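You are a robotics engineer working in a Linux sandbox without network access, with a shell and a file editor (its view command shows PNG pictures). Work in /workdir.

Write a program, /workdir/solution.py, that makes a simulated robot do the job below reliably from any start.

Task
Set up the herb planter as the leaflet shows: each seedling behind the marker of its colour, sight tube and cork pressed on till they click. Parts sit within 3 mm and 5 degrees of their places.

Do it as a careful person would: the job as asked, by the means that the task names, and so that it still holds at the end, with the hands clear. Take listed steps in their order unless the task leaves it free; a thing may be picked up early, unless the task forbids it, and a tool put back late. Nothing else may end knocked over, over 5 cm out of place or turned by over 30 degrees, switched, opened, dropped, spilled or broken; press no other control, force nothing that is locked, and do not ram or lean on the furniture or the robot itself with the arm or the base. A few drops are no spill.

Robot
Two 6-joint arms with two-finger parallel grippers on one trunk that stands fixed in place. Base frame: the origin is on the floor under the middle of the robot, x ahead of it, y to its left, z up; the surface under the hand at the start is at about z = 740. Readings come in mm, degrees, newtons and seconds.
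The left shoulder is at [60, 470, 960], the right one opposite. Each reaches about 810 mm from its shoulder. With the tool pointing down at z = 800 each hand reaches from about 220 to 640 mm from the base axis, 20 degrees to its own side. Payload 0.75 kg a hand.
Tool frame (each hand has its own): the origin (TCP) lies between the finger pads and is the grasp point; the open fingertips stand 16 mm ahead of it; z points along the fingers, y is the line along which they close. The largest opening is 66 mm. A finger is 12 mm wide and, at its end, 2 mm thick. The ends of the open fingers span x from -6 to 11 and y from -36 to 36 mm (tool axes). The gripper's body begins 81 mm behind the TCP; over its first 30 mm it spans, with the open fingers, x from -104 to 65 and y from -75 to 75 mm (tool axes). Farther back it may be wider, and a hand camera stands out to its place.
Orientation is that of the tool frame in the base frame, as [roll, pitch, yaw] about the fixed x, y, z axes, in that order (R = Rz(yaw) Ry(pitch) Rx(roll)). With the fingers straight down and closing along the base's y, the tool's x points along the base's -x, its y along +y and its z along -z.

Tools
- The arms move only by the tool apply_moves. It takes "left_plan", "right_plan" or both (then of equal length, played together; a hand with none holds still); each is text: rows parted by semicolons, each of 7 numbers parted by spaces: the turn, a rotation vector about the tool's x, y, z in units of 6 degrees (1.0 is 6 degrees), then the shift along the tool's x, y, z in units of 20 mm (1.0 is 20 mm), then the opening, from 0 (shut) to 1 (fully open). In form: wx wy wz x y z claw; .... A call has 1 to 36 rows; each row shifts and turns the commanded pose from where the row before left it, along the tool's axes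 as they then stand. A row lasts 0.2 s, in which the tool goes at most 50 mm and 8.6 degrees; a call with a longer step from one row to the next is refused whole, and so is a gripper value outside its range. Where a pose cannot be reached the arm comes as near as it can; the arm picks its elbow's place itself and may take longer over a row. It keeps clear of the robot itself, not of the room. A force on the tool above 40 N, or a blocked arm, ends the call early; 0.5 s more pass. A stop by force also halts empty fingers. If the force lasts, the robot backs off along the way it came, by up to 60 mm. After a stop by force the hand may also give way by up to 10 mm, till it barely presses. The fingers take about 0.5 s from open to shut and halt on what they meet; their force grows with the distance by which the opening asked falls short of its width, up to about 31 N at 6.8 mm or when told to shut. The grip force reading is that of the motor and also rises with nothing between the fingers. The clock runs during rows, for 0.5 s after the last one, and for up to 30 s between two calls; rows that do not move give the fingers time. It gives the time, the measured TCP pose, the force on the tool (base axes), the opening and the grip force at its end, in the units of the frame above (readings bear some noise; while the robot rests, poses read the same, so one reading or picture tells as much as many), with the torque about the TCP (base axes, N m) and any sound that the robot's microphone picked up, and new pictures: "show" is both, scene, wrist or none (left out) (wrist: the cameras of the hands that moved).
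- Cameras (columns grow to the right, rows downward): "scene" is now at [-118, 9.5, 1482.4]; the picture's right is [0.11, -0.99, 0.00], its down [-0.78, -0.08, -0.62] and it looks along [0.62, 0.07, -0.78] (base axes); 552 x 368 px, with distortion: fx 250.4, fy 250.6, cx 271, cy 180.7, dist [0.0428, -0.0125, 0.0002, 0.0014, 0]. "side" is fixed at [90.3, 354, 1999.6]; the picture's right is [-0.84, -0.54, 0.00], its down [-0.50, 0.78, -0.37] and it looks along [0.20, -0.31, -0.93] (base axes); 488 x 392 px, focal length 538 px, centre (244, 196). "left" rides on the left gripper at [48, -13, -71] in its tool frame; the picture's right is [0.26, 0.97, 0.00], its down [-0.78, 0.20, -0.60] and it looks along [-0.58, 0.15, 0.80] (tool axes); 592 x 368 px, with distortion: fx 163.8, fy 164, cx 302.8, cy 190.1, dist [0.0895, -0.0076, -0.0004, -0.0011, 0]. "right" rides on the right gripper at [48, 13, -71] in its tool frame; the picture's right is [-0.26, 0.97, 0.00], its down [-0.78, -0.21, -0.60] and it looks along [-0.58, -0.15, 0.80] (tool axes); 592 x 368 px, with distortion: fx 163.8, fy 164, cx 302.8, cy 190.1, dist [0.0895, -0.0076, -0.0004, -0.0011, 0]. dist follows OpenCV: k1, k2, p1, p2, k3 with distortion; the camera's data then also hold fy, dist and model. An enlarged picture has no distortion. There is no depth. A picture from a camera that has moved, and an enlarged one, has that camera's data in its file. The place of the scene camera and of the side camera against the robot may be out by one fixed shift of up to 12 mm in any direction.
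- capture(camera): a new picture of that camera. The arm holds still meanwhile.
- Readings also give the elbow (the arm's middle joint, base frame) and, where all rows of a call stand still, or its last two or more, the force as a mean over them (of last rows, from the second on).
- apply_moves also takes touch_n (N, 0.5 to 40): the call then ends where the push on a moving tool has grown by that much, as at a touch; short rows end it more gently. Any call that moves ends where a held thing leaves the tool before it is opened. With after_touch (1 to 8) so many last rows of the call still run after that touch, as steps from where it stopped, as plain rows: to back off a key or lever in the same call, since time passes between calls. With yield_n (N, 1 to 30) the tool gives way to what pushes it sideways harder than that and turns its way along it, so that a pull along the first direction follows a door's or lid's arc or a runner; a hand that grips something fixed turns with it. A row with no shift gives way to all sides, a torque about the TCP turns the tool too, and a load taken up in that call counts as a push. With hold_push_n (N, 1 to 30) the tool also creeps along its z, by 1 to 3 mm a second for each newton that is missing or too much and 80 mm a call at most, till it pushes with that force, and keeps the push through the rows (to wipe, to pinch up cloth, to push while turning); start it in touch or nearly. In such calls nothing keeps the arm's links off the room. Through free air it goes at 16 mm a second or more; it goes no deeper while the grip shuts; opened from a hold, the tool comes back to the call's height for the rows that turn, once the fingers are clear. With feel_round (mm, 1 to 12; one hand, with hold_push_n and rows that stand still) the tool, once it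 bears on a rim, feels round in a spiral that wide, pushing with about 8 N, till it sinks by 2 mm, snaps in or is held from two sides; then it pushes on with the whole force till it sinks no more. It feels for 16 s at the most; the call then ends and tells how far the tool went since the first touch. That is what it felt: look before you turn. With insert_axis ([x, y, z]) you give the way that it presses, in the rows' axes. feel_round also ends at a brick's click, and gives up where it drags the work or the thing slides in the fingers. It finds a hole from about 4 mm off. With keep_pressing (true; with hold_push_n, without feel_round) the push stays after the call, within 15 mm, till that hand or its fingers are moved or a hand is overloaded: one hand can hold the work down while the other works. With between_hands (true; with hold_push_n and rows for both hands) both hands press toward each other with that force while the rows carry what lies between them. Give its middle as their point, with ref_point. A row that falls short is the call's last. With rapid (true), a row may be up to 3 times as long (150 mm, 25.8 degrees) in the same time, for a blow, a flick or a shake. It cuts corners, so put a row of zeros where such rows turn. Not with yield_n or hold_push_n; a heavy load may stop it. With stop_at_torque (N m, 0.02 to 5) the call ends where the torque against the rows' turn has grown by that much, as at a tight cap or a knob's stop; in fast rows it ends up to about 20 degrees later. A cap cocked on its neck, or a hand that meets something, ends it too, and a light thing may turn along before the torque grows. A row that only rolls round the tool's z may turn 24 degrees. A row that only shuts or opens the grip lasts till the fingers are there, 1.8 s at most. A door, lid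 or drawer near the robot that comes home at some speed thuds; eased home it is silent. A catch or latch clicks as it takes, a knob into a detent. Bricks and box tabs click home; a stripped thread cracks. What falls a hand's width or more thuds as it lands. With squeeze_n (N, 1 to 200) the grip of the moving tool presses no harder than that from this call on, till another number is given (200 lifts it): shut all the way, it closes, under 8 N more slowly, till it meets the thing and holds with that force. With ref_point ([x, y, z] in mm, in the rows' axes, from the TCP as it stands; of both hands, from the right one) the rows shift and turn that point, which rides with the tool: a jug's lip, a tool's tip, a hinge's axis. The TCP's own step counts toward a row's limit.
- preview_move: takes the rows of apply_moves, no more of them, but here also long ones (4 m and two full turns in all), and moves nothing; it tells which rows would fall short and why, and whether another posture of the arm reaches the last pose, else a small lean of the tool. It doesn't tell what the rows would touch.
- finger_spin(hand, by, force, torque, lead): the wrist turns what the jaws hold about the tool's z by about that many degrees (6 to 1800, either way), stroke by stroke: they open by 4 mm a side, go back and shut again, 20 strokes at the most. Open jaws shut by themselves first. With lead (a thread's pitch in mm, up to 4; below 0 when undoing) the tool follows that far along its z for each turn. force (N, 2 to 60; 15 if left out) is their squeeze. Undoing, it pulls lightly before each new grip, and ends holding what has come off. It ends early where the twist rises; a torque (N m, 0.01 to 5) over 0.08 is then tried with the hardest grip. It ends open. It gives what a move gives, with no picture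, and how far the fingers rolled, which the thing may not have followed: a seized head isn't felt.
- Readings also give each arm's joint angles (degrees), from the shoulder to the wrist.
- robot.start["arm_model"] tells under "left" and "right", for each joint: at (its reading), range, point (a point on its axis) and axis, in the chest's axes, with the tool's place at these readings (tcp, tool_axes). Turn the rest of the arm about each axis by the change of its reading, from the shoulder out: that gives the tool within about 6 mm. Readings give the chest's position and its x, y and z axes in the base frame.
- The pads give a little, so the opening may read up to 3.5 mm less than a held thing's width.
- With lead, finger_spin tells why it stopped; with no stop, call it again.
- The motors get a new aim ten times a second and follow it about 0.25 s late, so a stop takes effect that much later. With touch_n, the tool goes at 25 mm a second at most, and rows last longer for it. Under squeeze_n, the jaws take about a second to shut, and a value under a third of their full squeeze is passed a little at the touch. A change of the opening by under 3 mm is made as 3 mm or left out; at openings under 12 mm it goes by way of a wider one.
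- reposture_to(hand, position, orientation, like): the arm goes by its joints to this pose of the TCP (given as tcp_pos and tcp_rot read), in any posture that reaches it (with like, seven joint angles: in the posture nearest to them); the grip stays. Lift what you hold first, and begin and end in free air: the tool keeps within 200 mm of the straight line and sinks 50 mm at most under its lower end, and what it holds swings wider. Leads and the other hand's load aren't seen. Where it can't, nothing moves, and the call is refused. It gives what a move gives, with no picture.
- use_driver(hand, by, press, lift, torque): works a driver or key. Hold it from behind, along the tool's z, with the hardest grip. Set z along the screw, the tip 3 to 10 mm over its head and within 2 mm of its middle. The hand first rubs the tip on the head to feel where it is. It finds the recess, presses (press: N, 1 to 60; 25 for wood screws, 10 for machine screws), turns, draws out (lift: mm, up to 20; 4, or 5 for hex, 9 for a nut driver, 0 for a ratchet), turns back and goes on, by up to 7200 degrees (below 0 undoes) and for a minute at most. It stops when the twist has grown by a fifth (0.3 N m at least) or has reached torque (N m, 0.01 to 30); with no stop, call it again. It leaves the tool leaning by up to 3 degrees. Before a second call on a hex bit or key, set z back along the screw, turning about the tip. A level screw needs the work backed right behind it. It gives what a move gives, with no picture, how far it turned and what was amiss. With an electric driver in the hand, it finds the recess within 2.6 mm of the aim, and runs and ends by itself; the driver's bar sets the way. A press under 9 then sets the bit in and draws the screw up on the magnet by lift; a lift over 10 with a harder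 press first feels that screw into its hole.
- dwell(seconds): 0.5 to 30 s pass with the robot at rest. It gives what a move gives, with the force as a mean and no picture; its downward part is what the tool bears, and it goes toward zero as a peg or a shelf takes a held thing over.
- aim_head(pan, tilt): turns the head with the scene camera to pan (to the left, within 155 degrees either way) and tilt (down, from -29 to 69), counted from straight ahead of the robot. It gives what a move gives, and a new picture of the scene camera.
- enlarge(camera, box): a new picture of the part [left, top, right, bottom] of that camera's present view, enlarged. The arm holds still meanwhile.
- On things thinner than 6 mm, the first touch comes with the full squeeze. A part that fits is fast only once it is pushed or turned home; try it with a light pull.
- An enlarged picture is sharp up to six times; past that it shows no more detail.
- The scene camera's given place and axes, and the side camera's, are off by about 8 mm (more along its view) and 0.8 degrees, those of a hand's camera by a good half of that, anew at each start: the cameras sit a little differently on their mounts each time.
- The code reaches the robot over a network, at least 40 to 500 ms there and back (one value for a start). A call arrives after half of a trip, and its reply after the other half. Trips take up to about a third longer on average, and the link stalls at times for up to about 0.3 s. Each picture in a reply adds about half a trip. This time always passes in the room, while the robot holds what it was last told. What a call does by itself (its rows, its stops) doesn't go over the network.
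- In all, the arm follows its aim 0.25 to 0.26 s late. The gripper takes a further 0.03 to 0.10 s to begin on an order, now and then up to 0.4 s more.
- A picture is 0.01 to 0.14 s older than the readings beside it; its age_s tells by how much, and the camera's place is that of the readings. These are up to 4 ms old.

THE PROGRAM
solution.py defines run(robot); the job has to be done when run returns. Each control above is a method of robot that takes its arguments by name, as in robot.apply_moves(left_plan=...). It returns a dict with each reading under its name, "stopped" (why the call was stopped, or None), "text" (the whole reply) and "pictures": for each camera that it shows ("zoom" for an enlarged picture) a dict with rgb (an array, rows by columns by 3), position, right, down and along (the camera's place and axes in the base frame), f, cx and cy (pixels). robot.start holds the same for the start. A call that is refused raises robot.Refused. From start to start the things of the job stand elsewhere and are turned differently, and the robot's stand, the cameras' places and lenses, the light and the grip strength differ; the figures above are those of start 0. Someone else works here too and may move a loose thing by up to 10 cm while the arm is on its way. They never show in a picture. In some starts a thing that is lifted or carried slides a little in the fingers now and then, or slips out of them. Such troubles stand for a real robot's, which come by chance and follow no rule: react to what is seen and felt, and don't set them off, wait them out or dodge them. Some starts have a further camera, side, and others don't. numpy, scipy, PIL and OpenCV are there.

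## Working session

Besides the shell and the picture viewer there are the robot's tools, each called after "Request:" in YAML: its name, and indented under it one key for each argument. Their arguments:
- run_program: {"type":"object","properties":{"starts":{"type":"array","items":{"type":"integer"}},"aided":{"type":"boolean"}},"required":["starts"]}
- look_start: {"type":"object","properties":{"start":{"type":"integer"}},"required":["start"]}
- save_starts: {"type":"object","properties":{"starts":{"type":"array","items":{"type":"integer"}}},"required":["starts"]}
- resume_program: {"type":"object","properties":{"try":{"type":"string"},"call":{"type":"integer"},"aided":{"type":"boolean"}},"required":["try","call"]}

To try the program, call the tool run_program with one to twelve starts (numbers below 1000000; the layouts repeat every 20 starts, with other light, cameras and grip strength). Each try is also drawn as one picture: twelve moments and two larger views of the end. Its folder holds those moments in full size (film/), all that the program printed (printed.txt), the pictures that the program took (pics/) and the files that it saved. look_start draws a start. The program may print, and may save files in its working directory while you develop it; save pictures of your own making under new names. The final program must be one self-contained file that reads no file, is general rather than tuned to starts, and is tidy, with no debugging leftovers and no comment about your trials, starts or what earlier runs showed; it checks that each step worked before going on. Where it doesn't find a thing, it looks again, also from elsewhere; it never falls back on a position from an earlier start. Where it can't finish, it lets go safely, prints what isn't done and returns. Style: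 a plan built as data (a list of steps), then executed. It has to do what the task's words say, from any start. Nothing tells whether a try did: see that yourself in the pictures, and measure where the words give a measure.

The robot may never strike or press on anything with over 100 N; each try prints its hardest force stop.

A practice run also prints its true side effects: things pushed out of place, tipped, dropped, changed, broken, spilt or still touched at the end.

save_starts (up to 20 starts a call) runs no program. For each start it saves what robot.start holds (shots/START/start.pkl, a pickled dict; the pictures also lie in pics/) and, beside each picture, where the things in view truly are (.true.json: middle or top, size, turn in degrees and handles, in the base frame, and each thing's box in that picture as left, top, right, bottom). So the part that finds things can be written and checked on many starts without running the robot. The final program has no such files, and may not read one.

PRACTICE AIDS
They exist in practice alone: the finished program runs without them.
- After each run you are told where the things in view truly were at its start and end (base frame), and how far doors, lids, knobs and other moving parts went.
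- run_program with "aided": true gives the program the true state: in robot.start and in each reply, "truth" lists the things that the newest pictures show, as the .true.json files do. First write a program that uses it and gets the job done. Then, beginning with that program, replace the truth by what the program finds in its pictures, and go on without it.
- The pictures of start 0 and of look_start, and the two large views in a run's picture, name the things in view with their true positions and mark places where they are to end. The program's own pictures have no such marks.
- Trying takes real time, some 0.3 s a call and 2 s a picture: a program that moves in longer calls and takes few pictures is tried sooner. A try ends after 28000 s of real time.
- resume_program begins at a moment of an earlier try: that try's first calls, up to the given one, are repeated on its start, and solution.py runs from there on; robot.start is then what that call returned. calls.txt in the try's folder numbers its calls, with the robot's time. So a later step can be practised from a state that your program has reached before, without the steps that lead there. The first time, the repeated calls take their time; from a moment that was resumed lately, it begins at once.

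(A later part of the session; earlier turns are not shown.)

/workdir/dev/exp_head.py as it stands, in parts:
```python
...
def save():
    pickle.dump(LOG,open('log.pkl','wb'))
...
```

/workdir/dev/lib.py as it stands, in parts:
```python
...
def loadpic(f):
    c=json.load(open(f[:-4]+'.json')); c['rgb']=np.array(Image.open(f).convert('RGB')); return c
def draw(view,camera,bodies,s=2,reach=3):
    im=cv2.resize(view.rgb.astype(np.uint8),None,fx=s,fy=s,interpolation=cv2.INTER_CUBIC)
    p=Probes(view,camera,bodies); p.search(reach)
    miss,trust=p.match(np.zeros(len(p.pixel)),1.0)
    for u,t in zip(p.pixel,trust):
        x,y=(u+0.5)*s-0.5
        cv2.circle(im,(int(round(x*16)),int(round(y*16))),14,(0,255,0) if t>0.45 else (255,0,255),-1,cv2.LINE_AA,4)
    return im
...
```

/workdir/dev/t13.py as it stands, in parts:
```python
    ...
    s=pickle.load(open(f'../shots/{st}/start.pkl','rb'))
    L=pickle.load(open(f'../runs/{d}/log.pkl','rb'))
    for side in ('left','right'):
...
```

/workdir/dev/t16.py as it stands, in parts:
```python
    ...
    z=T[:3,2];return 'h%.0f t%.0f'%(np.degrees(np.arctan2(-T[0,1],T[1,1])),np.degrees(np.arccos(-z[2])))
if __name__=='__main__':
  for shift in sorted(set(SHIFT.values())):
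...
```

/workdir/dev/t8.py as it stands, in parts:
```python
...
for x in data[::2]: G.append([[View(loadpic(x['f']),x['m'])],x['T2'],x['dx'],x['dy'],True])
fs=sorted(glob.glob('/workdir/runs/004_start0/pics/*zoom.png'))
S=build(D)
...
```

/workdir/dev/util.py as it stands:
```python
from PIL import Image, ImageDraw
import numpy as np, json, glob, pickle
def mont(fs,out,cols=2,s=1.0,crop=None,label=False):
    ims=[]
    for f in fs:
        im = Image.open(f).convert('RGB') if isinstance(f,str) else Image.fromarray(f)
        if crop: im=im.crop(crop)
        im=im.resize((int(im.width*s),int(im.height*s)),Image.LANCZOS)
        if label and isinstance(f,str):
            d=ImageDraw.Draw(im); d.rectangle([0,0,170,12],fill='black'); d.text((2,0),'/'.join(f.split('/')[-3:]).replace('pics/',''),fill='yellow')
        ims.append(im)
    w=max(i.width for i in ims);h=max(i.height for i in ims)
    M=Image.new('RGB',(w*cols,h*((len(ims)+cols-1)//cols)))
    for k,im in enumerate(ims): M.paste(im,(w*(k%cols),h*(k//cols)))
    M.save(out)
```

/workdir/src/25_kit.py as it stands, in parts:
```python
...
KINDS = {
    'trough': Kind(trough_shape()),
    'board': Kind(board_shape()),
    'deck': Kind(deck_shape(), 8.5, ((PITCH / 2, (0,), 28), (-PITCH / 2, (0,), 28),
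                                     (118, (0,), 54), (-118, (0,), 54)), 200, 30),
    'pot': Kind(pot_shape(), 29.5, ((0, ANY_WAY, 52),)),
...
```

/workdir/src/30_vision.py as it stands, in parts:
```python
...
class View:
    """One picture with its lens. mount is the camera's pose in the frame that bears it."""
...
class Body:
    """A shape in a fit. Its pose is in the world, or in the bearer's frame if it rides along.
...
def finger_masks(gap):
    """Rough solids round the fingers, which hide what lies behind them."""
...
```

```bash
cd /workdir && cat src/45_bench.py src/50_hand.py
```

```text
# ---------------------------------------------------------------------------------- the map

SHOWN = 0.55
STANDING = (1, 1, 0, 0, 0, 0.5)
HEAD_SLACK = (14, 14, 14, 0.8, 0.8, 0.8)


class Part:
    """A thing on the bench. step is the step that put it in its place, if any did."""

    def __init__(self, name, frame=None):
        self.name, self.kind, self.pose, self.step = name, KINDS[name], frame, None

    def body(self, slack=None, used=True):
        return Body(self.kind.shape, self.pose, slack, used=used)


def lattice(frame, half, step):
    """Points step apart on a level rectangle about the frame's origin."""
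    xs, ys = (np.arange(-size, size + 0.1, step) for size in half)
    return carry(frame, [(x, y, 0) for x in xs for y in ys])


def yaws(middle, reach, step):
    return [upright((0, 0, 0), middle + yaw) for yaw in np.arange(-reach, reach + 0.1, step)]


def enlarged(robot, camera, view, bearer, points):
    """An enlarged view of the same camera that just shows the points."""
    pixels = view.project(carry(inverse(bearer), points))
    low, high = pixels.min(axis=0), pixels.max(axis=0)
    half = view.size / 2 * np.clip(((high - low) / view.size).max(), 1 / 6, 0.9)
    middle = ((low + high) / 2).clip(half, view.size - half)
    box = [int(value) for value in (*(middle - half), *(middle + half))]
    return View(robot.enlarge(camera=camera, box=box)['pictures']['zoom'], view.mount)


def box_corners(low, high):
    return np.array([(x, y, z) for x in (low[0], high[0]) for y in (low[1], high[1])
                     for z in (low[2], high[2])], float)


def colour_of(view, camera, body, others):
    """The herb colour that is most like what the view shows of a seedling's cup or a marker."""
    colours = [colour for colour, _ in HERBS.values()]
    points = np.random.default_rng(0).uniform(body.shape.low, body.shape.high, (200, 3))
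    points = carry(body.before(camera), points)
    depth, stuff, _ = trace([body], camera, np.zeros(3), unit(points), 'table')
    shown = np.isin(stuff, [STUFF[colour] for colour in colours]) \
        & (depth < trace(others, camera, np.zeros(3), unit(points), 'table')[0])
    if not shown.any():
        return None
    seen = np.median(tint(tones(view.sample(view.project(points[None, shown]))))[0], axis=0)
    return min(colours, key=lambda colour: norm(seen - tint(TONES[STUFF[colour]])))


class Bench:
    """Where the parts are, as the head camera sees them. The trough sets the map's frame."""

    def __init__(self, robot):
        self.robot, self.fix = robot, np.eye(4)
        names = ['trough', 'board'] + [step.kind for step in PLAN]
        self.parts = [Part(name) for name in sorted(names, key=list(KINDS).index)]
        self.trough, self.board = self.parts[:2]

    def known(self, *besides):
        return [part for part in self.parts if part.pose is not None and part not in besides]

    def placed(self, name):
        """The part that the step of this name has put in place."""
        bases = {'trough': self.trough, 'board': self.board}
        return {**bases, **{part.step.name: part for part in self.known() if part.step}}.get(name)

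    def seat(self, step):
        return self.placed(step.base).pose @ pose(step.at)

    def stack(self, part):
        """The part and those that it rests on, from the lowest up."""
        return (self.stack(self.placed(part.step.base)) if part.step else []) + [part]

    def shift(self, part, frame):
        """Gives a part a new pose. What rests on it goes along."""
        change = frame @ inverse(part.pose)
        for other in [other for other in self.known() if part in self.stack(other)]:
            other.pose = change @ other.pose

    def ground(self, points):
        """The points, brought to the height of the board or of the table round it."""
        inside = (np.abs(carry(inverse(self.board.pose), points)[:, :2]) < BOARD[:2]).all(axis=1)
        return np.c_[points[:, :2], self.board.pose[2, 3] - BOARD[2] * ~inside]

    def find_kit(self):
        """Turns the head till it sees the trough, and finds the board under that."""
        area = lattice(pose((520, 0, TABLE + BOARD[2])), (260, 400), 8)
        for pan, tilt in ((0, 52), (0, 42), (25, 48), (-25, 48)):
            view = View(self.robot.aim_head(pan=pan, tilt=tilt)['pictures']['scene'])
            score, frame = scan(view, view.given, self.trough.kind.shape, yaws(0, 45, 5), area,
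                                8)[0]
            if score < 0.4:
                continue
            view = enlarged(self.robot, 'scene', view, view.given,
                            carry(frame, box_corners((-300, -300, 0), (120, 300, 0))))
            trough = Body(self.trough.kind.shape, frame, (6, 6, 0, 0, 0, 3))
            fit([view], view.given, np.zeros(6), [trough], (12, 5))
            camera = fit([view], view.given, HEAD_SLACK, [trough], (5, 3, 2))[0]
            if trough.support > SHOWN:
                self.trough.pose, self.fix = trough.pose, camera @ inverse(view.given)
                self.find(self.board, view, camera)
            if self.board.pose is not None:
                return
        raise Trouble('the planter kit is not in sight')

    def guesses(self, part, view, camera):
        """Likely poses of a part that stands somewhere on or near the board."""
        shape, yaw = part.kind.shape, yaw_of(self.trough.pose)
        if part is self.trough or part is self.board:
            places = lattice(self.trough.pose, (150, 150), 6)
            return [frame for _, frame in scan(view, camera, shape, yaws(yaw, 24, 3), places, 6)]
        sockets = [self.board.pose @ pose((*socket, 0)) for socket in part.kind.sockets]
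        step, turns = (3, yaws(0, 0, 1)) if part.kind.round else (5, yaws(yaw, 40, 2.5))
        places = self.ground(lattice(self.board.pose, BOARD[:2] + 60, step))
        for other in self.known(self.board, part):
            foot = carry(inverse(other.pose), places + 2 * UP)
            places = places[other.kind.shape.clearance(foot) > 3]
        return sockets + [frame for _, frame in scan(view, camera, shape, turns, places, step)]

    def find(self, part, view, camera):
        """Searches the view for a part, and sets its pose if it shows."""
        others, tried, best = [other.body(used=False) for other in self.known(part)], [], None
        for frame in self.guesses(part, view, camera):
            if len(tried) < 5 and all(norm(frame[:3, 3] - place) > 12 for place in tried):
                tried.append(frame[:3, 3])
                body = Body(part.kind.shape, frame, np.multiply(STANDING, 3))
                fit([view], camera, np.zeros(6), others + [body], (5, 3, 2))
                if body.seen > 12 and (best is None or body.support > best.support) \
                        and part.kind.colour in (None, colour_of(view, camera, body, others)):
                    best = body
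        part.pose, part.step = best.pose if best and best.support > SHOWN else None, None

    def refit(self, views, camera, slack):
        """Refines the camera's and the known parts' poses. Returns the parts that do not show."""
        parts = self.known()
        bodies = [part.body(None if part is self.board else
                            (1.5, 1.5, 1.5, 1, 1, 1) if part.step else STANDING)
                  for part in parts]
        camera = fit(views, camera, slack, bodies, (5, 3, 2))[0]
        self.fix = camera @ inverse(views[0].given)
        for part, body in zip(parts, bodies):
            part.pose = body.pose
        self.supports = {(part.step.name if part.step else part.name + str(i)): '%.2f' % body.support for i, (part, body) in enumerate(zip(parts, bodies))}
        return [part for part, body in zip(parts, bodies)
                if body.seen > 12 and body.support < SHOWN - 0.1]

    def survey(self):
        """Checks each part's place and searches for those that are not where they were."""
        if self.board.pose is None:
            self.find_kit()
        view = View(self.robot.capture(camera='scene')['pictures']['scene'])
        corner = (*(BOARD[:2] + 50), 0)
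        views = [enlarged(self.robot, 'scene', view, self.fix @ view.given, carry(frame, corners))
                 for frame, corners in (
                     (self.board.pose, box_corners(np.negative(corner), corner)),
                     (self.trough.pose, box_corners((-55, -160, 0), (40, 160, 110))))]
        first = len(self.known()) == 2
        slack = HEAD_SLACK if first else (1, 1, 1, 0.1, 0.1, 0.1)
        for part in self.refit(views, self.fix @ view.given, slack):
            part.pose = part.pose if part in (self.trough, self.board) else None
        missing = [part for part in self.parts if part.pose is None]
        for part in missing:
            self.find(part, views[0], self.fix @ view.given)
        if missing:
            self.refit(views, self.fix @ view.given, slack)
# ---------------------------------------------------------------------------------- hands

class Gauge:
    """Learns, as a Kalman filter, where the tool truly is for given joint readings.

    The unknowns are an offset of each joint, one of the tool and one of the whole arm.
    """

    def __init__(self, chain):
        self.chain = chain
        self.joints, self.tool, self.base = np.zeros(6), np.eye(4), pose(chain.shoulder)
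        self.doubt = np.diag(np.array([3] * 6 + [3, 3, 3, 2, 2, 2, 20, 20, 12, 1, 1, 1.0]) ** 2)

    def _stand(self):
        return self.base @ pose(-self.chain.shoulder)

    def pose(self, angles):
        return self._stand() @ self.chain.links(angles + self.joints)[0] @ self.tool

    def posture(self, goal):
        return self.chain.posture(inverse(self._stand()) @ goal @ inverse(self.tool)) - self.joints

    def solve(self, goal, angles):
        angles, miss = self.chain.solve(inverse(self._stand()) @ goal @ inverse(self.tool),
                                        angles + self.joints)
        return angles - self.joints, miss

    def arm(self, goal):
        """The line from the shoulder to the wrist with the tool at goal."""
        return carry(goal @ inverse(self.tool), self.chain.wrist) - self.base[:3, 3]

    def _slopes(self, angles):
        tool, slopes = self.chain.slopes(angles + self.joints)
        whole = np.eye(6)
        whole[:3, 3:] = np.radians(np.cross(np.eye(3), tool[:3, 3] - self.chain.shoulder)).T
        return np.hstack([slopes, np.kron(np.eye(2), tool[:3, :3]), whole])

    def spread(self, angles):
        slopes = self._slopes(angles)
        return np.sqrt(np.diag(slopes @ self.doubt @ slopes.T))

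    def loosen(self, shift, spin):
        self.doubt[6:12, 6:12] += np.diag([shift ** 2] * 3 + [spin ** 2] * 3)

    def learn(self, angles, seen, doubt):
        slopes, miss = self._slopes(angles), step_between(self.pose(angles), seen)
        gain = self.doubt @ slopes.T @ np.linalg.inv(slopes @ self.doubt @ slopes.T + doubt)
        step = gain @ miss
        likeliest = nudged(self.pose(angles), slopes @ step)
        self.joints, self.base = self.joints + step[:6], nudged(self.base, step[12:])
        self.tool = self.tool @ inverse(self.pose(angles)) @ likeliest
        self.doubt = self.doubt - gain @ slopes @ self.doubt


class Hand:
    """One arm with its gripper. It is steered by its joints, whose friction is made up for."""

    PLAY = np.array([0.14, 0.68, 0.38, 0.1, 0.1, 0.17])
    STIFFNESS = np.radians([43, 265, 227, 10, 45, 10]) * 1000
    WIDEST = 66.0
    LONGEST = 594.0

    def __init__(self, robot, side):
        self.robot, self.side = robot, side
        self.chain = Chain(robot.start, side)
        self.gauge = Gauge(self.chain)
        self.read(robot.start)
        self.aim, self.sag, self.opening = self.angles, np.zeros(6), self.WIDEST
        self.mount = inverse(self.read_pose) @ View(robot.start['pictures'][side]).given
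        self.home = pose((300, 400 * np.sign(self.chain.shoulder[1]), 1020), tool_axes(0, 0))
        self.part, self.hold, self.held_gap = None, None, 0.0
        self.parked, self.calibrated, self.heard = False, False, ''

    def read(self, reply):
        def value(name):
            return reply[f'{self.side}_{name}']

        self.read_pose = pose(value('tcp_pos'), Rotation.from_euler(
            'xyz', value('tcp_rot'), degrees=True).as_matrix())
        self.angles = self.chain.solve(self.read_pose, np.array(value('joint angles'))[JOINTS])[0]
        self.gap, self.force = value('finger_gap'), np.array(value('contact_force'))

    @property
    def pose(self):
        return self.gauge.pose(self.angles)

    @property
    def holds(self):
        return self.part is not None and self.gap > max(self.held_gap - 4, 1.5)

    def command(self, aims, rest=1, **options):
        """Sends the arm through these joint angles, a row each."""
        sent, steps = self.chain.links(self.aim)[0], []
        for angles in aims:
            step = inverse(sent) @ self.chain.links(angles)[0]
            spin, shift = turn_of(step[:3, :3]).round(2), step[:3, 3].round(1)
            sent = sent @ pose(shift, turn(spin))
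            steps.append((*spin / 6, *shift / 20))
        rows = '; '.join(' '.join(f'{value:.5f}' for value in (*step, self.opening / self.WIDEST))
                         for step in steps + [np.zeros(6)] * rest)
        before = self.read_pose
        reply = self.robot.apply_moves(**{f'{self.side}_plan': rows, 'show': 'none'}, **options)
        self.read(reply)
        way = norm(step_between(before, self.read_pose) * (1, 1, 1, 3, 3, 3))
        self.gauge.loosen(0.15 + 0.004 * way, 0.05 + 0.001 * way)
        self.aim = self.angles + self.sag if reply['stopped'] else \
            self.chain.solve(sent, [self.aim, *aims][-1])[0]
        self.heard, self.parked = self.heard + reply['text'], False
        if self.part is not None and not self.holds:
            raise Trouble(f'the {self.part.name} has slipped out of the {self.side} hand')
        if reply['stopped']:
            raise Trouble(reply['stopped'])

    def follow(self, path, free=True):
        """Moves through a list of joint angles. In free air it learns how the joints sag."""
        start = self.angles
        strain = ((self.aim - start - self.sag) / self.PLAY).clip(-1.3, 1.3)
        aims = []
        for before, after in zip([start, *path], path):
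            strain = np.clip(strain + (after - before) / 0.06, np.minimum(strain, -1),
                             np.maximum(strain, 1))
            if not aims:
                aims.append(before + self.sag + 0.8 * strain * self.PLAY)
            aims.append(after + self.sag + strain * self.PLAY)
        for first in range(0, len(aims), 34):
            self.command(aims[first:first + 34])
        if free:
            lag = self.aim - self.angles
            moved = (np.abs(self.angles - start) > 0.15) & (np.abs(strain) >= 1)
            self.sag = self.sag + 0.5 * moved * (lag - np.sign(strain) * self.PLAY - self.sag)
            self.sag = self.sag.clip(lag - 1.3 * self.PLAY, lag + 1.3 * self.PLAY)

    def joints_at(self, goal, near):
        angles, miss = self.gauge.solve(goal, near)
        if miss > 1:
            raise Trouble(f'the {self.side} hand cannot reach that far')
        return angles

    def line(self, angles, goal, pace):
        """The joint angles along the straight way from angles to goal, at most pace mm apart."""
        start, path = self.gauge.pose(angles), [angles]
        step = step_between(start, goal)
        for share in np.linspace(0, 1, int(max(norm(step[:3]) / pace, norm(step[3:]) / 5)) + 2)[1:]:
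            path.append(self.joints_at(nudged(start, share * step), path[-1]))
        return path[1:]

    def swing(self, angles, goal, pace):
        """The joint angles along the way to goal on which each joint turns evenly."""
        end = self.joints_at(goal, self.gauge.posture(goal))
        shares = np.linspace(0, 1, 9)
        frames = [self.gauge.pose(angles + share * (end - angles)) for share in shares]
        steps = np.array([step_between(a, b) for a, b in zip(frames, frames[1:])])
        count = 8 * max(np.linalg.norm(steps[:, :3], axis=1).max() / pace,
                        np.linalg.norm(steps[:, 3:], axis=1).max() / 6)
        return [angles + share * (end - angles) for share in np.linspace(0, 1, int(count) + 2)[1:]]

    def move(self, goal, pace=10, free=True):
        self.follow(self.line(self.angles, goal, pace), free)

    def miss(self, goal, point):
        """How far a point that rides with the tool is from where it would be at goal."""
        return carry(self.pose, point) - carry(goal, point)

    def settle(self, goal, point, within):
        """Moves to goal again and again, till the riding point is within that much of its line."""
        for _ in range(6):
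            miss = self.miss(goal, point)
            if norm(miss[:2]) < within and abs(miss[2]) < 1.3 \
                    and norm(step_between(self.pose, goal)[3:]) < 0.8:
                break
            self.move(goal)

    def push(self, goal, force):
        """Bears down with that force, as the joints' stiffness tells, on the way to goal."""
        angles = self.joints_at(goal, self.angles)
        torques = np.degrees(self.chain.slopes(angles)[1][2]) * -force
        aim = angles + self.sag + torques / self.STIFFNESS \
            + np.tanh(torques / self.STIFFNESS / 0.3) * self.PLAY
        self.command([self.aim + share * (aim - self.aim) for share in (0.25, 0.5, 0.75, 1)], 2)

    def relax(self):
        """Takes the strain off the joints, so that the hand stays put when it lets go."""
        aim = self.angles + self.sag
        self.command([self.aim + share * (aim - self.aim) for share in (0.35, 0.7, 1)])

    def set_fingers(self, opening, **options):
        self.opening = min(opening, self.WIDEST)
        self.command([], 3, **options)
```

```bash
cd /workdir && cat src/55_reach.py src/60_job.py dev/wrap.py dev/lib.py
```

```text
# ---------------------------------------------------------------------------------- reach

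PAD = np.array([2.0, 0.0, 12.0])
LIFT = 28.0
HOVER = 10.0


def tool_axes(heading, tilt):
    """The tool's axes when its fingers point down, tilted out toward heading."""
    return turn([0, 0, heading]) @ turn([0, -tilt, 0]) @ np.diag([-1.0, 1, -1])


def wires(pairs, spacing):
    return np.vstack([np.linspace(a, b, int(norm(np.subtract(b, a)) / spacing) + 2)
                      for a, b in pairs])


def cage(low, high):
    corners = box_corners(low, high)
    return [(a, b) for a in corners for b in corners if (a < b).sum() == 1 and (a > b).sum() == 0]


FINGER = wires([((-2.8, 0, 16), (-26, 6.6, -50)), ((6.9, 0, 16), (12, 6.6, -50)),
                ((-2.8, 2.9, 16), (-26, 24, -50)), ((6.9, 2.9, 16), (21, 30, -50)),
                ((2, 2.9, 16), (0, 28, -50)), ((33, 6, -48), (33, 31, -48)),
                ((33, 6, -60), (33, 31, -60))], 3)
HOUSING = wires(cage((-30, -75, -111), (30, 75, -81)) + cage((-104, -35, -140), (-30, 35, -81))
                + cage((42, -25, -95), (65, 25, -65)) + cage((-35, -35, -200), (35, 35, -111)), 9)


def clearances(bench, points, others):
    """The least distance of the points from each of the other parts."""
    gaps = []
    for other in others:
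        shape, local = other.kind.shape, carry(inverse(other.pose), points)
        near = ((local > shape.low - 30) & (local < shape.high + 30)).all(axis=1)
        gaps.append(shape.clearance(local[near]).min() if near.any() else 30.0)
    return np.array(gaps + [(points[:, 2] - bench.board.pose[2, 3] + BOARD[2]).min()])


def housing_clearances(bench, tool, others):
    """As clearances, for the gripper's body, which also keeps off the leaflet and other kits."""
    points = carry(tool, HOUSING)
    local = carry(inverse(bench.board.pose), points)
    beside = np.maximum(local[:, 2] - 35, BOARD[1] + 20 - np.abs(local[:, 1]))
    behind = BOARD[0] + 35 + 0.15 * local[:, 2] - local[:, 0]
    return np.r_[clearances(bench, points, others), beside.min(), behind.min()]


def fingers_at(tool, gap):
    return carry(tool, np.vstack(finger_points(FINGER, gap)))


@dataclass(eq=False)
class Leg:
    """One carry of a part by one hand. grip is the tool's pose in the frame of the part."""
    hand: Hand
    part: Part
    step: Step
    grip: np.ndarray
    width: float
    cost: float


def rise_over(kind):
    """How far the hand rises from its grip till its fingertips are over the part."""
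    return kind.shape.high[2] - kind.low + 8


def grips_of(kind):
    """Each way to hold a kind of part: the tool's pose on it, its width there and a cost."""
    for y, headings, width in kind.grips:
        for heading, tilt in product(headings, range(10, kind.tilt + 1, 5)):
            axes = tool_axes(heading, tilt)
            place = (0, y, kind.low - (FINGER @ axes[2]).min()) - axes @ PAD * (1, 1, 0)
            awry = 0 if kind.round else abs(heading) / 12 + abs(y) / 200
            yield pose(place, axes), width, ((tilt - 20) / 45) ** 2 + awry


def posture_cost(hand, tool, rise):
    """Grows as the arm nears its full length, and as the wrist gets straight or twisted."""
    stretch = max(norm(hand.gauge.arm(raised(tool, height))) for height in (0, rise))
    if stretch > hand.LONGEST:
        return np.inf
    angles, limits = hand.gauge.posture(tool), hand.chain.limits
    spare = np.minimum(angles - limits[:, 0], limits[:, 1] - angles) / (5, 1, 1, 8, 8, 8)
    return np.exp((stretch - hand.LONGEST) / 10) + np.exp((18 - angles[4]) / 6) \
        + (angles[3] / 100) ** 2 + np.exp(4 - 2 * spare.min())


def crowding_cost(bench, part, tool, gap):
    """Grows as the fingers, open by gap, or the gripper's body come near other things."""
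    others = bench.known(part)
    fingers = clearances(bench, fingers_at(tool, min(gap, Hand.WIDEST)), others)
    housing = housing_clearances(bench, tool, others)
    if fingers.min() < 0.8 or housing.min() < 5:
        return np.inf
    return np.exp(-fingers / 2.5).sum() + 2 * np.exp(-housing / 6).sum()


def best_leg(bench, hands, part, frame, step):
    """The cheapest way for one hand to bring the part from frame to the step's place, if any."""
    seat, rise, legs, best = bench.seat(step), rise_over(part.kind), [], None
    for hand, (grip, width, cost) in product(hands, grips_of(part.kind)):
        cost += posture_cost(hand, frame @ grip, max(rise, LIFT)) + (1 + 2 * step.clicks) \
            * posture_cost(hand, seat @ grip, max(rise, step.clear + HOVER))
        legs.append(Leg(hand, part, step, grip, width, cost))
    for leg in sorted(legs, key=lambda leg: leg.cost):
        if leg.cost >= (best.cost if best else 30):
            break
        leg.cost += crowding_cost(bench, part, frame @ leg.grip, leg.width + 14) \
            + crowding_cost(bench, part, seat @ leg.grip, leg.width + 8)
        if leg.cost < (best.cost if best else 30):
            best = leg
    return best


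def stops(bench, part):
    """Steps to places where the part could wait: free sockets, or free spots on the board."""
    if part.kind.sockets:
        places = [replace(step, name='stop') for step in PLAN
                  if step.base == 'trough' and KINDS[step.kind].sockets == part.kind.sockets]
    else:
        spots = sorted(lattice(np.eye(4), BOARD[:2] - 35, 45), key=norm)
        places = [Step('stop', part.name, 'board', tuple(spot), 0, 5) for spot in spots]
    others = bench.known(part, bench.board, *[bench.trough] * bool(part.kind.sockets))
    return [step for step in places if clearances(
        bench, carry(bench.seat(step), part.kind.shape.cloud()), others)[:-1].min(initial=30) > 12]


def first_leg(bench, hands, part, step):
    """The next carry toward the step's place: straight there, or to a stop between the hands."""
    best = best_leg(bench, hands, part, part.pose, step)
    for tried, stop in enumerate(stops(bench, part)):
        if best and best.cost < 3.3 + 0.15 * tried:
            break
        second = best_leg(bench, hands, part, bench.seat(stop), step)
        first = second and best_leg(bench, hands, part, part.pose, stop)
        if first and (not best or first.cost + second.cost + 2 < best.cost):
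            best = replace(first, cost=first.cost + second.cost + 2)
    return best


def within_reach(hand, frame):
    """The frame, drawn toward the shoulder till the arm reaches it."""
    while norm(hand.gauge.arm(frame)) > hand.LONGEST:
        frame = pose(frame[:3, 3] - 3 * unit(hand.gauge.arm(frame) * (1, 1, 0)), frame[:3, :3])
    return frame


def way_to(bench, hand, goal):
    """Three stretches of joint angles (up, across, down) that keep clear of all that is mapped."""
    others, ways = bench.known(hand.part), []

    def over(frame, height):
        return within_reach(hand, raised(frame, max(height - frame[2, 3], 0)))

    def gap(angles):
        tool = hand.gauge.pose(angles)
        points = fingers_at(tool, hand.gap if hand.part else max(hand.gap, hand.opening))
        if hand.part:
            points = np.vstack([points, carry(tool @ hand.hold, hand.part.kind.shape.cloud())])
        return min(clearances(bench, points, others).min(),
                   housing_clearances(bench, tool, others).min())

    lowest = min(hand.pose[2, 3], goal[2, 3])
    for height in np.arange(lowest + 10, lowest + 200, 20):
        up = hand.line(hand.angles, over(hand.pose, height), 20)
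        across = hand.swing(up[-1], over(goal, height), 30 if hand.part else 40)
        down = hand.line(across[-1], goal, 15)
        between = [(a + b) / 2 for a, b in zip([up[-1], *across], across)]
        least = min(min(map(gap, across + between)) - 8, *map(gap, up + down))
        ways.append((least, [up, across, down]))
        if least > 5:
            break
    return max(ways, key=lambda way: way[0])[1]
# ---------------------------------------------------------------------------------- the job

IN_HAND = np.array([1.5, 0.5, 1.5, 1.0, 3.0, 2.0])
RESTING = np.array([0.4, 0.4, 0.3, 0.3, 0.3, 0.2])


class Job:
    """Carries out the plan, step by step, and checks each step with the cameras."""

    def __init__(self, robot):
        self.robot, self.bench = robot, Bench(robot)
        self.hands = [Hand(robot, side) for side in ('left', 'right')]

    def park(self, hand):
        if hand.parked:
            return
        if self.bench.board.pose is None:
            hand.move(hand.home, 35)
        else:
            hand.follow(sum(way_to(self.bench, hand, hand.home), []))
        hand.parked = True

    def travel(self, hand, goal):
        """Takes the hand over the kit to goal, with the other one out of the way."""
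        for other in self.hands:
            if other is not hand:
                self.park(other)
        hand.follow(sum(way_to(self.bench, hand, goal), []))

    def survey(self):
        for hand in self.hands:
            self.park(hand)
        self.bench.survey()

    def picture(self, hand):
        return View(self.robot.capture(camera=hand.side)['pictures'][hand.side], hand.mount)

    def calibrate(self, hand):
        """Finds the hand's camera on its mount, and by that camera the hand on the map."""
        trough, side = self.bench.trough, np.sign(hand.chain.shoulder[1])
        hand.set_fingers(hand.WIDEST)
        for across, height in ((60, 150), (20, 170), (100, 140)):
            place = carry(trough.pose, (-70, side * across, height))
            goal = pose(place, tool_axes(-25 * side, 25))
            self.travel(hand, within_reach(hand, goal))
            view = self.picture(hand)
            view.mount, sharpness = find_mount(view, hand.gap)
            places = np.vstack([lattice(raised(trough.pose, rise), (70, 70), 5)
                                for rise in (-24, -12, 0, 12, 24)])
            seen = scan(view, hand.pose, trough.kind.shape, yaws(yaw_of(trough.pose), 9, 3),
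                        places, 5)[0][1]
            bodies = [part.body() for part in self.bench.known()] + [finger_masks(hand.gap)]
            frame, doubt = fit([view], trough.pose @ inverse(seen) @ hand.pose, (8, 8, 8, 3, 3, 3),
                               bodies, (30, 10, 5, 3))
            if sharpness > 0.5 and support_of(bodies) > SHOWN:
                hand.mount, hand.calibrated = view.mount, True
                hand.gauge.learn(hand.angles, frame, doubt)
                return
        raise Trouble(f'the {hand.side} camera does not find the kit')

    def look(self, hand, focus, spot=None, slack=None):
        """Finds by its camera where the hand, the part in it and the focus part are.

        spot is a point of the map round which the picture is enlarged.
        """
        bench, view = self.bench, self.picture(hand)
        views = [view] if spot is None else [view, enlarged(
            self.robot, hand.side, view, hand.pose, spot + box_corners([-30] * 3, [30] * 3))]
        parts = bench.known(hand.part)
        for width, reaches in ((1, (8, 4, 2, 2)), (3, (24, 10, 5, 3, 2))):
            bodies = {part: part.body(None if part is bench.board else
                                      RESTING if part.step else STANDING) for part in parts}
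            if focus is not None and slack is not None:
                bodies[focus] = focus.body(np.multiply(slack, width))
            if hand.part:
                bodies[hand.part] = Body(hand.part.kind.shape, hand.hold, IN_HAND * width, True,
                                         pivot=carry(inverse(hand.hold), PAD))
            spread = 1.5 * hand.gauge.spread(hand.angles) + (1, 1, 1, 0.3, 0.3, 0.3)
            frame, doubt = fit(views, hand.pose, spread * width,
                               [*bodies.values(), finger_masks(hand.gap)], reaches)
            unseen = [part for part in (focus, hand.part)
                      if part and bodies[part].seen > 12 and bodies[part].support < SHOWN - 0.1]
            if support_of(bodies.values()) > SHOWN - 0.1 and not unseen:
                break
        else:
            raise Trouble(f'the {hand.side} camera does not show '
                          + (f'the {unseen[0].name} where it was' if unseen else 'the kit'))
        hand.gauge.learn(hand.angles, frame, doubt)
        change = hand.pose @ inverse(frame)
        for part in bench.stack(focus) if focus else ():
            if part is not bench.board:
                bench.shift(part, pose(carry(change, bodies[part].pose[:3, 3]) * (1, 1, 0)
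                                       + bodies[part].pose[2, 3] * UP, bodies[part].pose[:3, :3]))
        if hand.part:
            hand.hold = bodies[hand.part].pose

    def fetch(self, leg):
        """Grips the part and lifts it clear."""
        hand, part = leg.hand, leg.part

        def goal(height):
            return raised(part.pose @ leg.grip, height)

        if not hand.calibrated:
            self.calibrate(hand)
        hand.opening, rise = min(leg.width + 14, hand.WIDEST), rise_over(part.kind)
        self.travel(hand, goal(rise + HOVER))
        self.look(hand, part, slack=(3, 3, 0, 0, 0, 2))
        hand.settle(goal(rise), PAD, 1.5)
        hand.move(goal(5), 6)
        self.look(hand, part, carry(goal(0), PAD), (2, 2, 0, 0, 0, 1))
        hand.settle(goal(0), PAD, 0.8)
        hand.set_fingers(0, squeeze_n=part.kind.squeeze)
        if not leg.width - 6 < hand.gap < leg.width + 4 or hand.gap < 2:
            hand.set_fingers(leg.width + 14)
            hand.move(raised(hand.pose, rise), 8)
            raise Trouble(f'the grip on the {part.name} has missed')
        hand.part, hand.hold, hand.held_gap = part, inverse(hand.pose) @ part.pose, hand.gap
        part.step = None
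        self.look(hand, None, carry(hand.pose, PAD))
        hand.move(raised(hand.pose, LIFT), 5)

    def put(self, leg):
        """Brings the held part to its place and lets go of it there."""
        hand, part, step, bench = leg.hand, leg.part, leg.step, self.bench
        base = bench.placed(step.base)

        def goal(height):
            return raised(bench.seat(step), height) @ inverse(hand.hold)

        def foot():
            return hand.hold[:3, 3]

        def look():
            self.look(hand, base, bench.seat(step)[:3, 3] + step.sink * UP)
            return inverse(bench.seat(step)) @ hand.pose @ hand.hold

        self.travel(hand, goal(step.clear + HOVER))
        look()
        hand.settle(goal(step.clear + 4), foot(), 1.0)
        for _ in range(4):
            hand.move(goal(step.sink + 4), 5)
            look()
            hand.settle(goal(step.sink + 3), foot(), 0.6)
            hand.move(goal(-1), 3, free=False)
            if look()[2, 3] < min(step.sink - 2, 6) or not step.sink:
                break
        for force in (10, 18, 26, 34) if step.clicks else ():
            hand.heard = ''
            hand.push(goal(0), force)
            if 'click' in hand.heard:
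                break
        hand.relax()
        part.pose, hand.part = hand.pose @ hand.hold, None
        hand.set_fingers(leg.width + 8)
        hand.move(raised(hand.pose, rise_over(part.kind)), 5)
        part.step = step if step in PLAN else None
        self.look(hand, part, part.pose[:3, 3], (1.5, 1.5, 1.5, 2, 2, 1))

    def carry_out(self, step):
        part = max((part for part in self.bench.known() if part.name == step.kind and not part.step),
                   key=lambda part: part.pose[1, 3])
        while part.step is not step:
            leg = first_leg(self.bench, self.hands, part, step)
            self.fetch(leg)
            self.put(leg)


def run(robot):
    job = Job(robot)
    job.survey()
    for hand in job.hands:
        job.calibrate(hand)
    for step in PLAN:
        job.carry_out(step)
    job.survey()


# ======================= development only =======================
import pickle, time, traceback, os, glob, json
np.set_printoptions(precision=1, suppress=True, linewidth=220)
LOG, TRUTH, CALLS = [], {}, [0]
OPT = json.load(open('/workdir/dev/opt.json')) if os.path.exists('/workdir/dev/opt.json') else {}
class Spy:
    def __init__(s, robot): s._r = robot; s.start = robot.start; s.Refused = robot.Refused; s.t = 0
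    def __getattr__(s, name):
        def call(**k):
            CALLS[0] += 1
            r = getattr(s._r, name)(**k); s.t = r.get('t', s.t)
            for p in (r.get('pictures') or {}).values(): p['call'] = CALLS[0]
            if r.get('truth'): TRUTH['now'] = r['truth']
            extra = [l for l in r['text'].split('\n') if not l.startswith(('left', 'right', 'chest', 't:', 'head')) and name == 'apply_moves']
            if extra or r.get('stopped'): print('      #%d' % CALLS[0], r.get('stopped'), extra)
            return r
        return call
def say(*a): print('#%d' % CALLS[0], *a, flush=True)
_vinit = View.__init__
def _vi(s, picture, mount=None): _vinit(s, picture, mount); s.call = picture.get('call')
View.__init__ = _vi
NAMES = {id(k.shape): n for n, k in KINDS.items()}
_fit = fit; LAST = {}
def fit(views, bearer, slack, bodies, reaches):
    before = [b.pose for b in bodies]
    out = _fit(views, bearer, slack, bodies, reaches)
    e = dict(calls=[v.call for v in views], mount=views[0].mount, bearer=bearer, slack=slack, reaches=reaches, out=out, truth=TRUTH.get('now'), tag=LAST.get('tag'), gap=LAST.get('gap'),
             bodies=[dict(name=NAMES.get(id(b.shape)), before=p, pose=b.pose, slack=b.slack, rides=b.rides, used=b.used, pivot=b.pivot[:3, 3], seen=b.seen, support=b.support, spread=b.spread) for b, p in zip(bodies, before)])
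    LAST['fit'] = e
    if len(reaches) > 3 or len(views) > 1: LOG.append(e)
    if LAST.get('tag'):
        s = 'fit %s d=%s sup %.2f' % (LAST['tag'], step_between(bearer, out[0]), support_of(bodies))
        for b in e['bodies']:
            if b['rides'] and b['used'] or b['name'] and b['name'] == LAST.get('focus') and np.allclose(b['before'], LAST.get('fpose')):
                s += ' | %s %s %d/%.2f' % (b['name'], step_between(b['before'] @ pose(b['pivot']), b['pose'] @ pose(b['pivot'])), b['seen'], b['support'])
        say('   ', s)
    return out
def wrap(cls, name, before=None, after=None):
    f = getattr(cls, name)
    def g(s, *a, **k):
        if before: before(s, *a, **k)
        try: return f(s, *a, **k)
        finally:
            if after: after(s, *a, **k)
    setattr(cls, name, g)
def _lb(s, hand, focus=None, *a, **k): LAST.update(tag=hand.side, gap=hand.gap, focus=focus and focus.name, fpose=focus.pose if focus else np.eye(4))
def _la(s, hand, *a, **k):
    LAST['tag'] = None
    leg = LAST.get('leg')
    if leg and LAST.get('phase') == 'put':
        P = hand.pose @ hand.hold if hand.part else leg.part.pose
        say('      off seat', step_between(np.eye(4), inverse(s.bench.seat(leg.step)) @ P), 'gap', hand.gap, 'F', hand.force)
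wrap(Job, 'look', _lb, _la)
wrap(Job, 'calibrate', lambda s, h: LAST.update(tag='cal ' + h.side, gap=66, focus=None, fpose=np.eye(4)), lambda s, h: (LAST.update(tag=None), say('calibrated', h.side, h.mount[:3, 3], 'true-read', step_between(h.read_pose, h.pose))))
def _fb(s, leg):
    LAST.update(leg=leg, phase='fetch'); T = leg.grip
    say('FETCH', leg.part.name, leg.part.pose[:3, 3], '->', leg.step.name, leg.hand.side, 'cost %.1f h%.0f t%.0f y%.0f' % (leg.cost, np.degrees(np.arctan2(-T[0, 1], T[1, 1])), np.degrees(np.arccos(-T[2, 2])), T[1, 3]), 't', s.robot.t)
wrap(Job, 'fetch', _fb)
wrap(Job, 'put', lambda s, leg: (LAST.update(phase='put'), say('PUT', leg.step.name, 'gap', leg.hand.gap)), lambda s, leg: LAST.update(phase=None))
def _sa(s, goal, point, within):
    say('      settle %d' % (CALLS[0] - LAST['c']), s.miss(goal, point), step_between(goal, s.pose)[3:])
wrap(Hand, 'settle', lambda s, *a: LAST.update(c=CALLS[0]), _sa)
wrap(Hand, 'push', None, lambda s, goal, force: say('      push', force, step_between(goal, s.pose), 'F', s.force))
wrap(Bench, 'survey', None, lambda s: say('survey', [p.name for p in s.parts if p.pose is None], getattr(s, 'supports', None)))
_run = run
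def run(robot):
    global PLAN
    t = time.time()
    if OPT.get('steps'):
        _co = Job.carry_out
        Job.carry_out = lambda s, step: _co(s, step) if PLAN.index(step) in OPT['steps'] else None
    try: _run(Spy(robot))
    except Exception: print(traceback.format_exc())
    pickle.dump(LOG, open('log.pkl', 'wb'))
    print('.\n' * 400)
    say('END real %.0fs cpu %.0fs' % (time.time() - t, time.process_time()))
import glob, json, pickle, sys, os
import numpy as np
from PIL import Image
sys.path.insert(0,'/workdir/dev')
from util import mont
np.set_printoptions(precision=2, suppress=True, linewidth=200)
for f in sorted(glob.glob('/workdir/src/[1-8]*.py')):
    exec(compile(open(f).read(),f,'exec'),globals())
def loadpic(f):
    c=json.load(open(f[:-4]+'.json')); c['rgb']=np.array(Image.open(f).convert('RGB')); return c
def draw(view,camera,bodies,s=2,reach=3):
    im=cv2.resize(view.rgb.astype(np.uint8),None,fx=s,fy=s,interpolation=cv2.INTER_CUBIC)
    p=Probes(view,camera,bodies); p.search(reach)
    miss,trust=p.match(np.zeros(len(p.pixel)),1.0)
    for u,t in zip(p.pixel,trust):
        x,y=(u+0.5)*s-0.5
        cv2.circle(im,(int(round(x*16)),int(round(y*16))),14,(0,255,0) if t>0.45 else (255,0,255),-1,cv2.LINE_AA,4)
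    return im
def tcp(o,side): return pose(o[side+'_tcp_pos'],Rotation.from_euler('xyz',o[side+'_tcp_rot'],degrees=True).as_matrix())
```

```bash
cd /workdir && sed -i "/print('.\\\\n' \* 400)/d" dev/wrap.py && tail -5 dev/wrap.py && grep -v '^\.$' runs/017_start0/printed.txt | cut -c1-230 | tail -75
```

```text
        Job.carry_out = lambda s, step: _co(s, step) if PLAN.index(step) in OPT['steps'] else None
    try: _run(Spy(robot))
    except Exception: print(traceback.format_exc())
    pickle.dump(LOG, open('log.pkl', 'wb'))
    say('END real %.0fs cpu %.0fs' % (time.time() - t, time.process_time()))
#101       off seat [-1.7  0.8 11.1  0.  -0.2  0. ] gap 24.8 F [ 0.4 -0.6  1.5]
#107       settle 6 [ 0.5 -0.9  2.5] [-0.2 -0.1  0.3]
#110     fit left d=[-0.   0.2  0.6 -0.3 -0.2  0.2] sup 0.93 | deck [-0.1 -0.3 -0.3  0.1  0.2 -0.3] 374/0.78 | tube [-0.   0.   0.   0.   0.1 -0. ] 210/0.98
#110       off seat [-0.1 -0.9  1.  -0.4 -0.5  0.4] gap 24.8 F [ 0.7 -0.7  8.4]
#111       push 10 [-1.2 -0.3  0.7  0.2 -0.4 -0.1] F [ 0.4 -0.9 14.1]
      #112 None ['heard: snap']
#112       push 18 [-1.9 -0.  -0.1  0.6 -0.2 -0.6] F [ 1.9 -3.6 19.8]
#113       push 26 [-2.8  0.4 -1.8  1.  -0.1 -0.8] F [ 5.  -4.  24.7]
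#114       push 34 [ -5.2   3.2 -10.2   1.9   0.6  -1. ] F [ 7.9 -7.3 26.6]
#119     fit left d=[ 0.1 -0.3  0.5  0.   0.  -0.1] sup 0.88 | tube [ 2.3 -3.2  1.2 -0.1  0.3  0. ] 216/0.69
#119       off seat [-2.8  1.2 -7.5  2.4  1.  -1.1] gap 34.8 F [ 1.7 -1.  -3. ]
#119 FETCH cork [459.4 201.4 752. ] -> stop left cost 3.4 h-20 t20 y1 t 194.3
#121     fit left d=[-0.9 -1.3 -0.1  0.1  0.3  0.1] sup 0.93 | cork [ 0.1 -0.4 -0.  -0.   0.  -0. ] 82/0.79
#122       settle 1 [-0.  -0.2  0.3] [-0.  -0.   0.3]
#125     fit left d=[-1.1 -0.1  0.5  0.2  0.2  0.1] sup 0.90 | cork [-0.8 -0.4 -0.  -0.   0.   0. ] 288/0.83
#126       settle 1 [0.1 0.4 0.4] [ 0.3  0.1 -0.2]
#129     fit left d=[ 0.5  0.1 -0.4 -0.1 -0.  -0. ] sup 0.91 | cork [-2.2  0.4  0.1 -0.2  2.3  0.6] 232/0.87
#130 PUT stop gap 30.5
#133     fit left d=[ 0.5  1.8  0.   0.   0.3 -0.1] sup 0.90 | board [0. 0. 0. 0. 0. 0.] 47/1.00 | cork [ 0.   0.  -0.  -0.2 -0.   0.4] 219/0.90
#133       off seat [-0.3  1.6 16.7  1.1 -0.4 -0.2] gap 30.5 F [-0.3  0.4  1.5]
#135       settle 2 [ 0.6 -0.3 -0. ] [-0.2 -0.  -0.1]
#138     fit left d=[-1.2  0.7  1.2  0.3  0.5  0.2] sup 0.91 | board [0. 0. 0. 0. 0. 0.] 30/1.00 | cork [ 0.  -0.  -0.   0.1 -0.  -0.1] 242/0.92
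#138       off seat [-0.2 -2.3  5.7 -0.5 -0.2  0.3] gap 30.5 F [-1.2  2.1  0.8]
#140       settle 2 [-0.2  0.3 -0.8] [ 0.1  0.1 -0.2]
#143     fit left d=[-0.5  0.4  0.9  0.2  0.5  0.2] sup 0.90 | board [0. 0. 0. 0. 0. 0.] 19/1.00 | cork [ 0.1  0.1 -0.2  0.4  0.1 -0.7] 242/0.90
#143       off seat [-0.7 -0.3  1.4 -0.7  0.4  0.2] gap 30.5 F [-2.3  3.8  3.6]
#148     fit left d=[-0.2  0.1  0.2 -0.3 -0.  -0.1] sup 0.83 | cork [-0.6 -0.4  0.5 -0.4  0.4 -0. ] 120/0.83
#148       off seat [-1.  -1.   1.7 -1.   0.7  0.1] gap 40.5 F [ 1.5 -1.9 -2.6]
#148 FETCH cork [424.3 -22.6 753.7] -> cork right cost 0.8 h40 t15 y-1 t 237.6
#151     fit right d=[ 1.8 -0.4  1.2 -0.4  1.3  0.1] sup 0.88 | cork [ 1.9 -2.5  0.   0.  -0.  -0. ] 46/0.67
#155       settle 4 [ 1.2  0.5 -0.5] [ 0.  -0.1  0.1]
#158     fit right d=[-0.5  0.4  0.1 -0.2  0.3 -0.5] sup 0.86 | cork [-0.3  0.4 -0.   0.   0.   0. ] 36/0.94
#164       settle 6 [ 1.   1.2 -2.9] [ 0.2 -0.2  0.1]
#167     fit right d=[-1.2 -0.8  1.3  0.4  0.6 -0.3] sup 0.86 | cork [ 1.4  0.1  0.6  0.1 -2.1 -0.2] 13/0.92
#168 PUT cork gap 30.5
#171     fit right d=[ 2.2  1.1 -1.   0.1 -1.7 -0.2] sup 0.92 | deck [ 0.3  1.4 -0.  -0.2 -0.1  0.2] 521/0.88 | cork [-0.1  0.3  0.1 -0.  -0.9  0.3] 22/0.68
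#171       off seat [ 2.4  0.8 19.2  1.3 -1.9 -0.6] gap 30.5 F [1.7 1.  1.3]
#177       settle 6 [ 0.5 -0.2 -6.6] [-0.1  0.1  0.1]
#180     fit right d=[-0.3  0.2  0.5 -0.4 -0.1 -0.2] sup 0.94 | deck [ 0.   0.3 -0.1 -0.1 -0.1  0. ] 431/0.93 | cork [-0.1  0.1  0.  -0.  -0.2  0.1] 18/0.78
#180       off seat [ 0.5  0.4 12.7 -0.1 -0.1 -0.2] gap 30.5 F [-1.1 -0.4 -2.1]
#186       settle 6 [ 1.1  0.1 -6.5] [ 0.2 -0.1 -0.1]
#189     fit right d=[-0.6  0.   0.   0.   0.   0.1] sup 0.94 | deck [ 0.4  0.5  0.1 -0.   0.1  0.2] 375/0.91 | cork [-0.5 -0.  -0.2 -0.1  0.6  0.2] 12/0.42
#189       off seat [ 0.7  0.6  7.4  0.2  0.1 -0.4] gap 30.5 F [-7.9 -6.2 18.2]
#192     fit right d=[ 0.5  0.3  0.1 -0.1  0.1 -0. ] sup 0.92 | deck [-0.1  0.3  0.   0.1 -0.  -0. ] 383/0.90 | cork [ 0.  -0.1 -0.1 -0.  -0.6 -0.1] 26/0.35
#192     fit right d=[ 0.6  0.3 -0.1 -0.1  0.1  0. ] sup 0.92 | deck [ 0.   0.2 -0.   0.2  0.   0. ] 385/0.88 | cork [-0.5 -0.2 -0.4  0.1  6.4 -0.5] 21/0.38
#192       off seat [-0.3  0.4  8.9 -0.1  0.2 -0. ] gap 30.5 F [ 1.8  1.4 -1.6]
Traceback (most recent call last):
  File "solution.py", line 1589, in run
    try: _run(Spy(robot))
         ~~~~^^^^^^^^^^^^
  File "solution.py", line 1514, in run
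    job.carry_out(step)
    ~~~~~~~~~~~~~^^^^^^
  File "solution.py", line 1505, in carry_out
    self.put(leg)
    ~~~~~~~~^^^^^
  File "solution.py", line 1559, in g
    try: return f(s, *a, **k)
                ~^^^^^^^^^^^^
  File "solution.py", line 1482, in put
    look()
    ~~~~^^
  File "solution.py", line 1474, in look
    self.look(hand, base, bench.seat(step)[:3, 3] + step.sink * UP)
    ~~~~~~~~~^^^^^^^^^^^^^^^^^^^^^^^^^^^^^^^^^^^^^^^^^^^^^^^^^^^^^^
  File "solution.py", line 1559, in g
    try: return f(s, *a, **k)
                ~^^^^^^^^^^^^
  File "solution.py", line 1425, in look
    raise Trouble(f'the {hand.side} camera does not show '
<run_path>.Trouble: the right camera does not show the cork where it was


#192 END real 390s cpu 80s
```

View /workdir/start0/pics/000_scene.png

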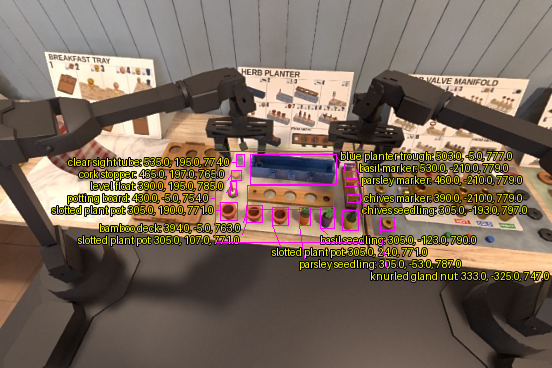

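```bash
cd /workdir && cat > dev/show.py <<'E'
"""show.py RUN CALL... : overlay of logged fits"""
from lib import *
def bodies_of(e):
    out=[]
    for b in e['bodies']:
        if b['name']: out.append(Body(KINDS[b['name']].shape,b['pose'],None,b['rides'],b['used']))
        else: out.append(finger_masks(e['gap']))
    return out
def views_of(run,e):
    return [View(loadpic(glob.glob(f'{run}/pics/{c:03d}_*.png')[0]),e['mount']) for c in e['calls']]
if __name__=='__main__':
    run=glob.glob('/workdir/runs/'+sys.argv[1])[0]; L=pickle.load(open(run+'/log.pkl','rb')); ims=[]
    raw='raw' in sys.argv
    for c in sys.argv[2:]:
        if not c.isdigit(): continue
        e=[e for e in L if int(c) in e['calls']][-1]
        v=views_of(run,e)[e['calls'].index(int(c))]
        ims.append(cv2.resize(v.rgb.astype(np.uint8),None,fx=1.3,fy=1.3) if raw else draw(v,e['out'][0],bodies_of(e),1.3))
    h=max(i.shape[0] for i in ims); w=max(i.shape[1] for i in ims)
    ims=[np.pad(i,((0,h-i.shape[0]),(0,w-i.shape[1]),(0,0))) for i in ims]
    if len(ims)%2 and len(ims)>1: ims.append(0*ims[0])
    im=np.vstack([np.hstack(ims[i:i+2]) for i in range(0,len(ims),2)])
    Image.fromarray(im).save('/workdir/dev/o.png')
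E
cd dev && python3 show.py 017_start0 158 167 180 189; ls ../runs/017_start0/pics | tail -5; cat util.py
```

```text
220_zoom.png
222_right.json
222_right.png
223_zoom.json
223_zoom.png
from PIL import Image, ImageDraw
import numpy as np, json, glob, pickle
def mont(fs,out,cols=2,s=1.0,crop=None,label=False):
    ims=[]
    for f in fs:
        im = Image.open(f).convert('RGB') if isinstance(f,str) else Image.fromarray(f)
        if crop: im=im.crop(crop)
        im=im.resize((int(im.width*s),int(im.height*s)),Image.LANCZOS)
        if label and isinstance(f,str):
            d=ImageDraw.Draw(im); d.rectangle([0,0,170,12],fill='black'); d.text((2,0),'/'.join(f.split('/')[-3:]).replace('pics/',''),fill='yellow')
        ims.append(im)
    w=max(i.width for i in ims);h=max(i.height for i in ims)
    M=Image.new('RGB',(w*cols,h*((len(ims)+cols-1)//cols)))
    for k,im in enumerate(ims): M.paste(im,(w*(k%cols),h*(k//cols)))
    M.save(out)Traceback (most recent call last):
  File "/workdir/dev/show.py", line 17, in <module>
    v=views_of(run,e)[e['calls'].index(int(c))]
      ~~~~~~~~^^^^^^^
  File "/workdir/dev/show.py", line 10, in views_of
    return [View(loadpic(glob.glob(f'{run}/pics/{c:03d}_*.png')[0]),e['mount']) for c in e['calls']]
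                         ~~~~~~~~~~~~~~~~~~~~~~~~~~~~~~~~~~~~~~^^^
IndexError: list index out of range
```

View /workdir/dev/o.png

```text
The path /workdir/dev/o.png does not exist. Please provide a valid path.
```

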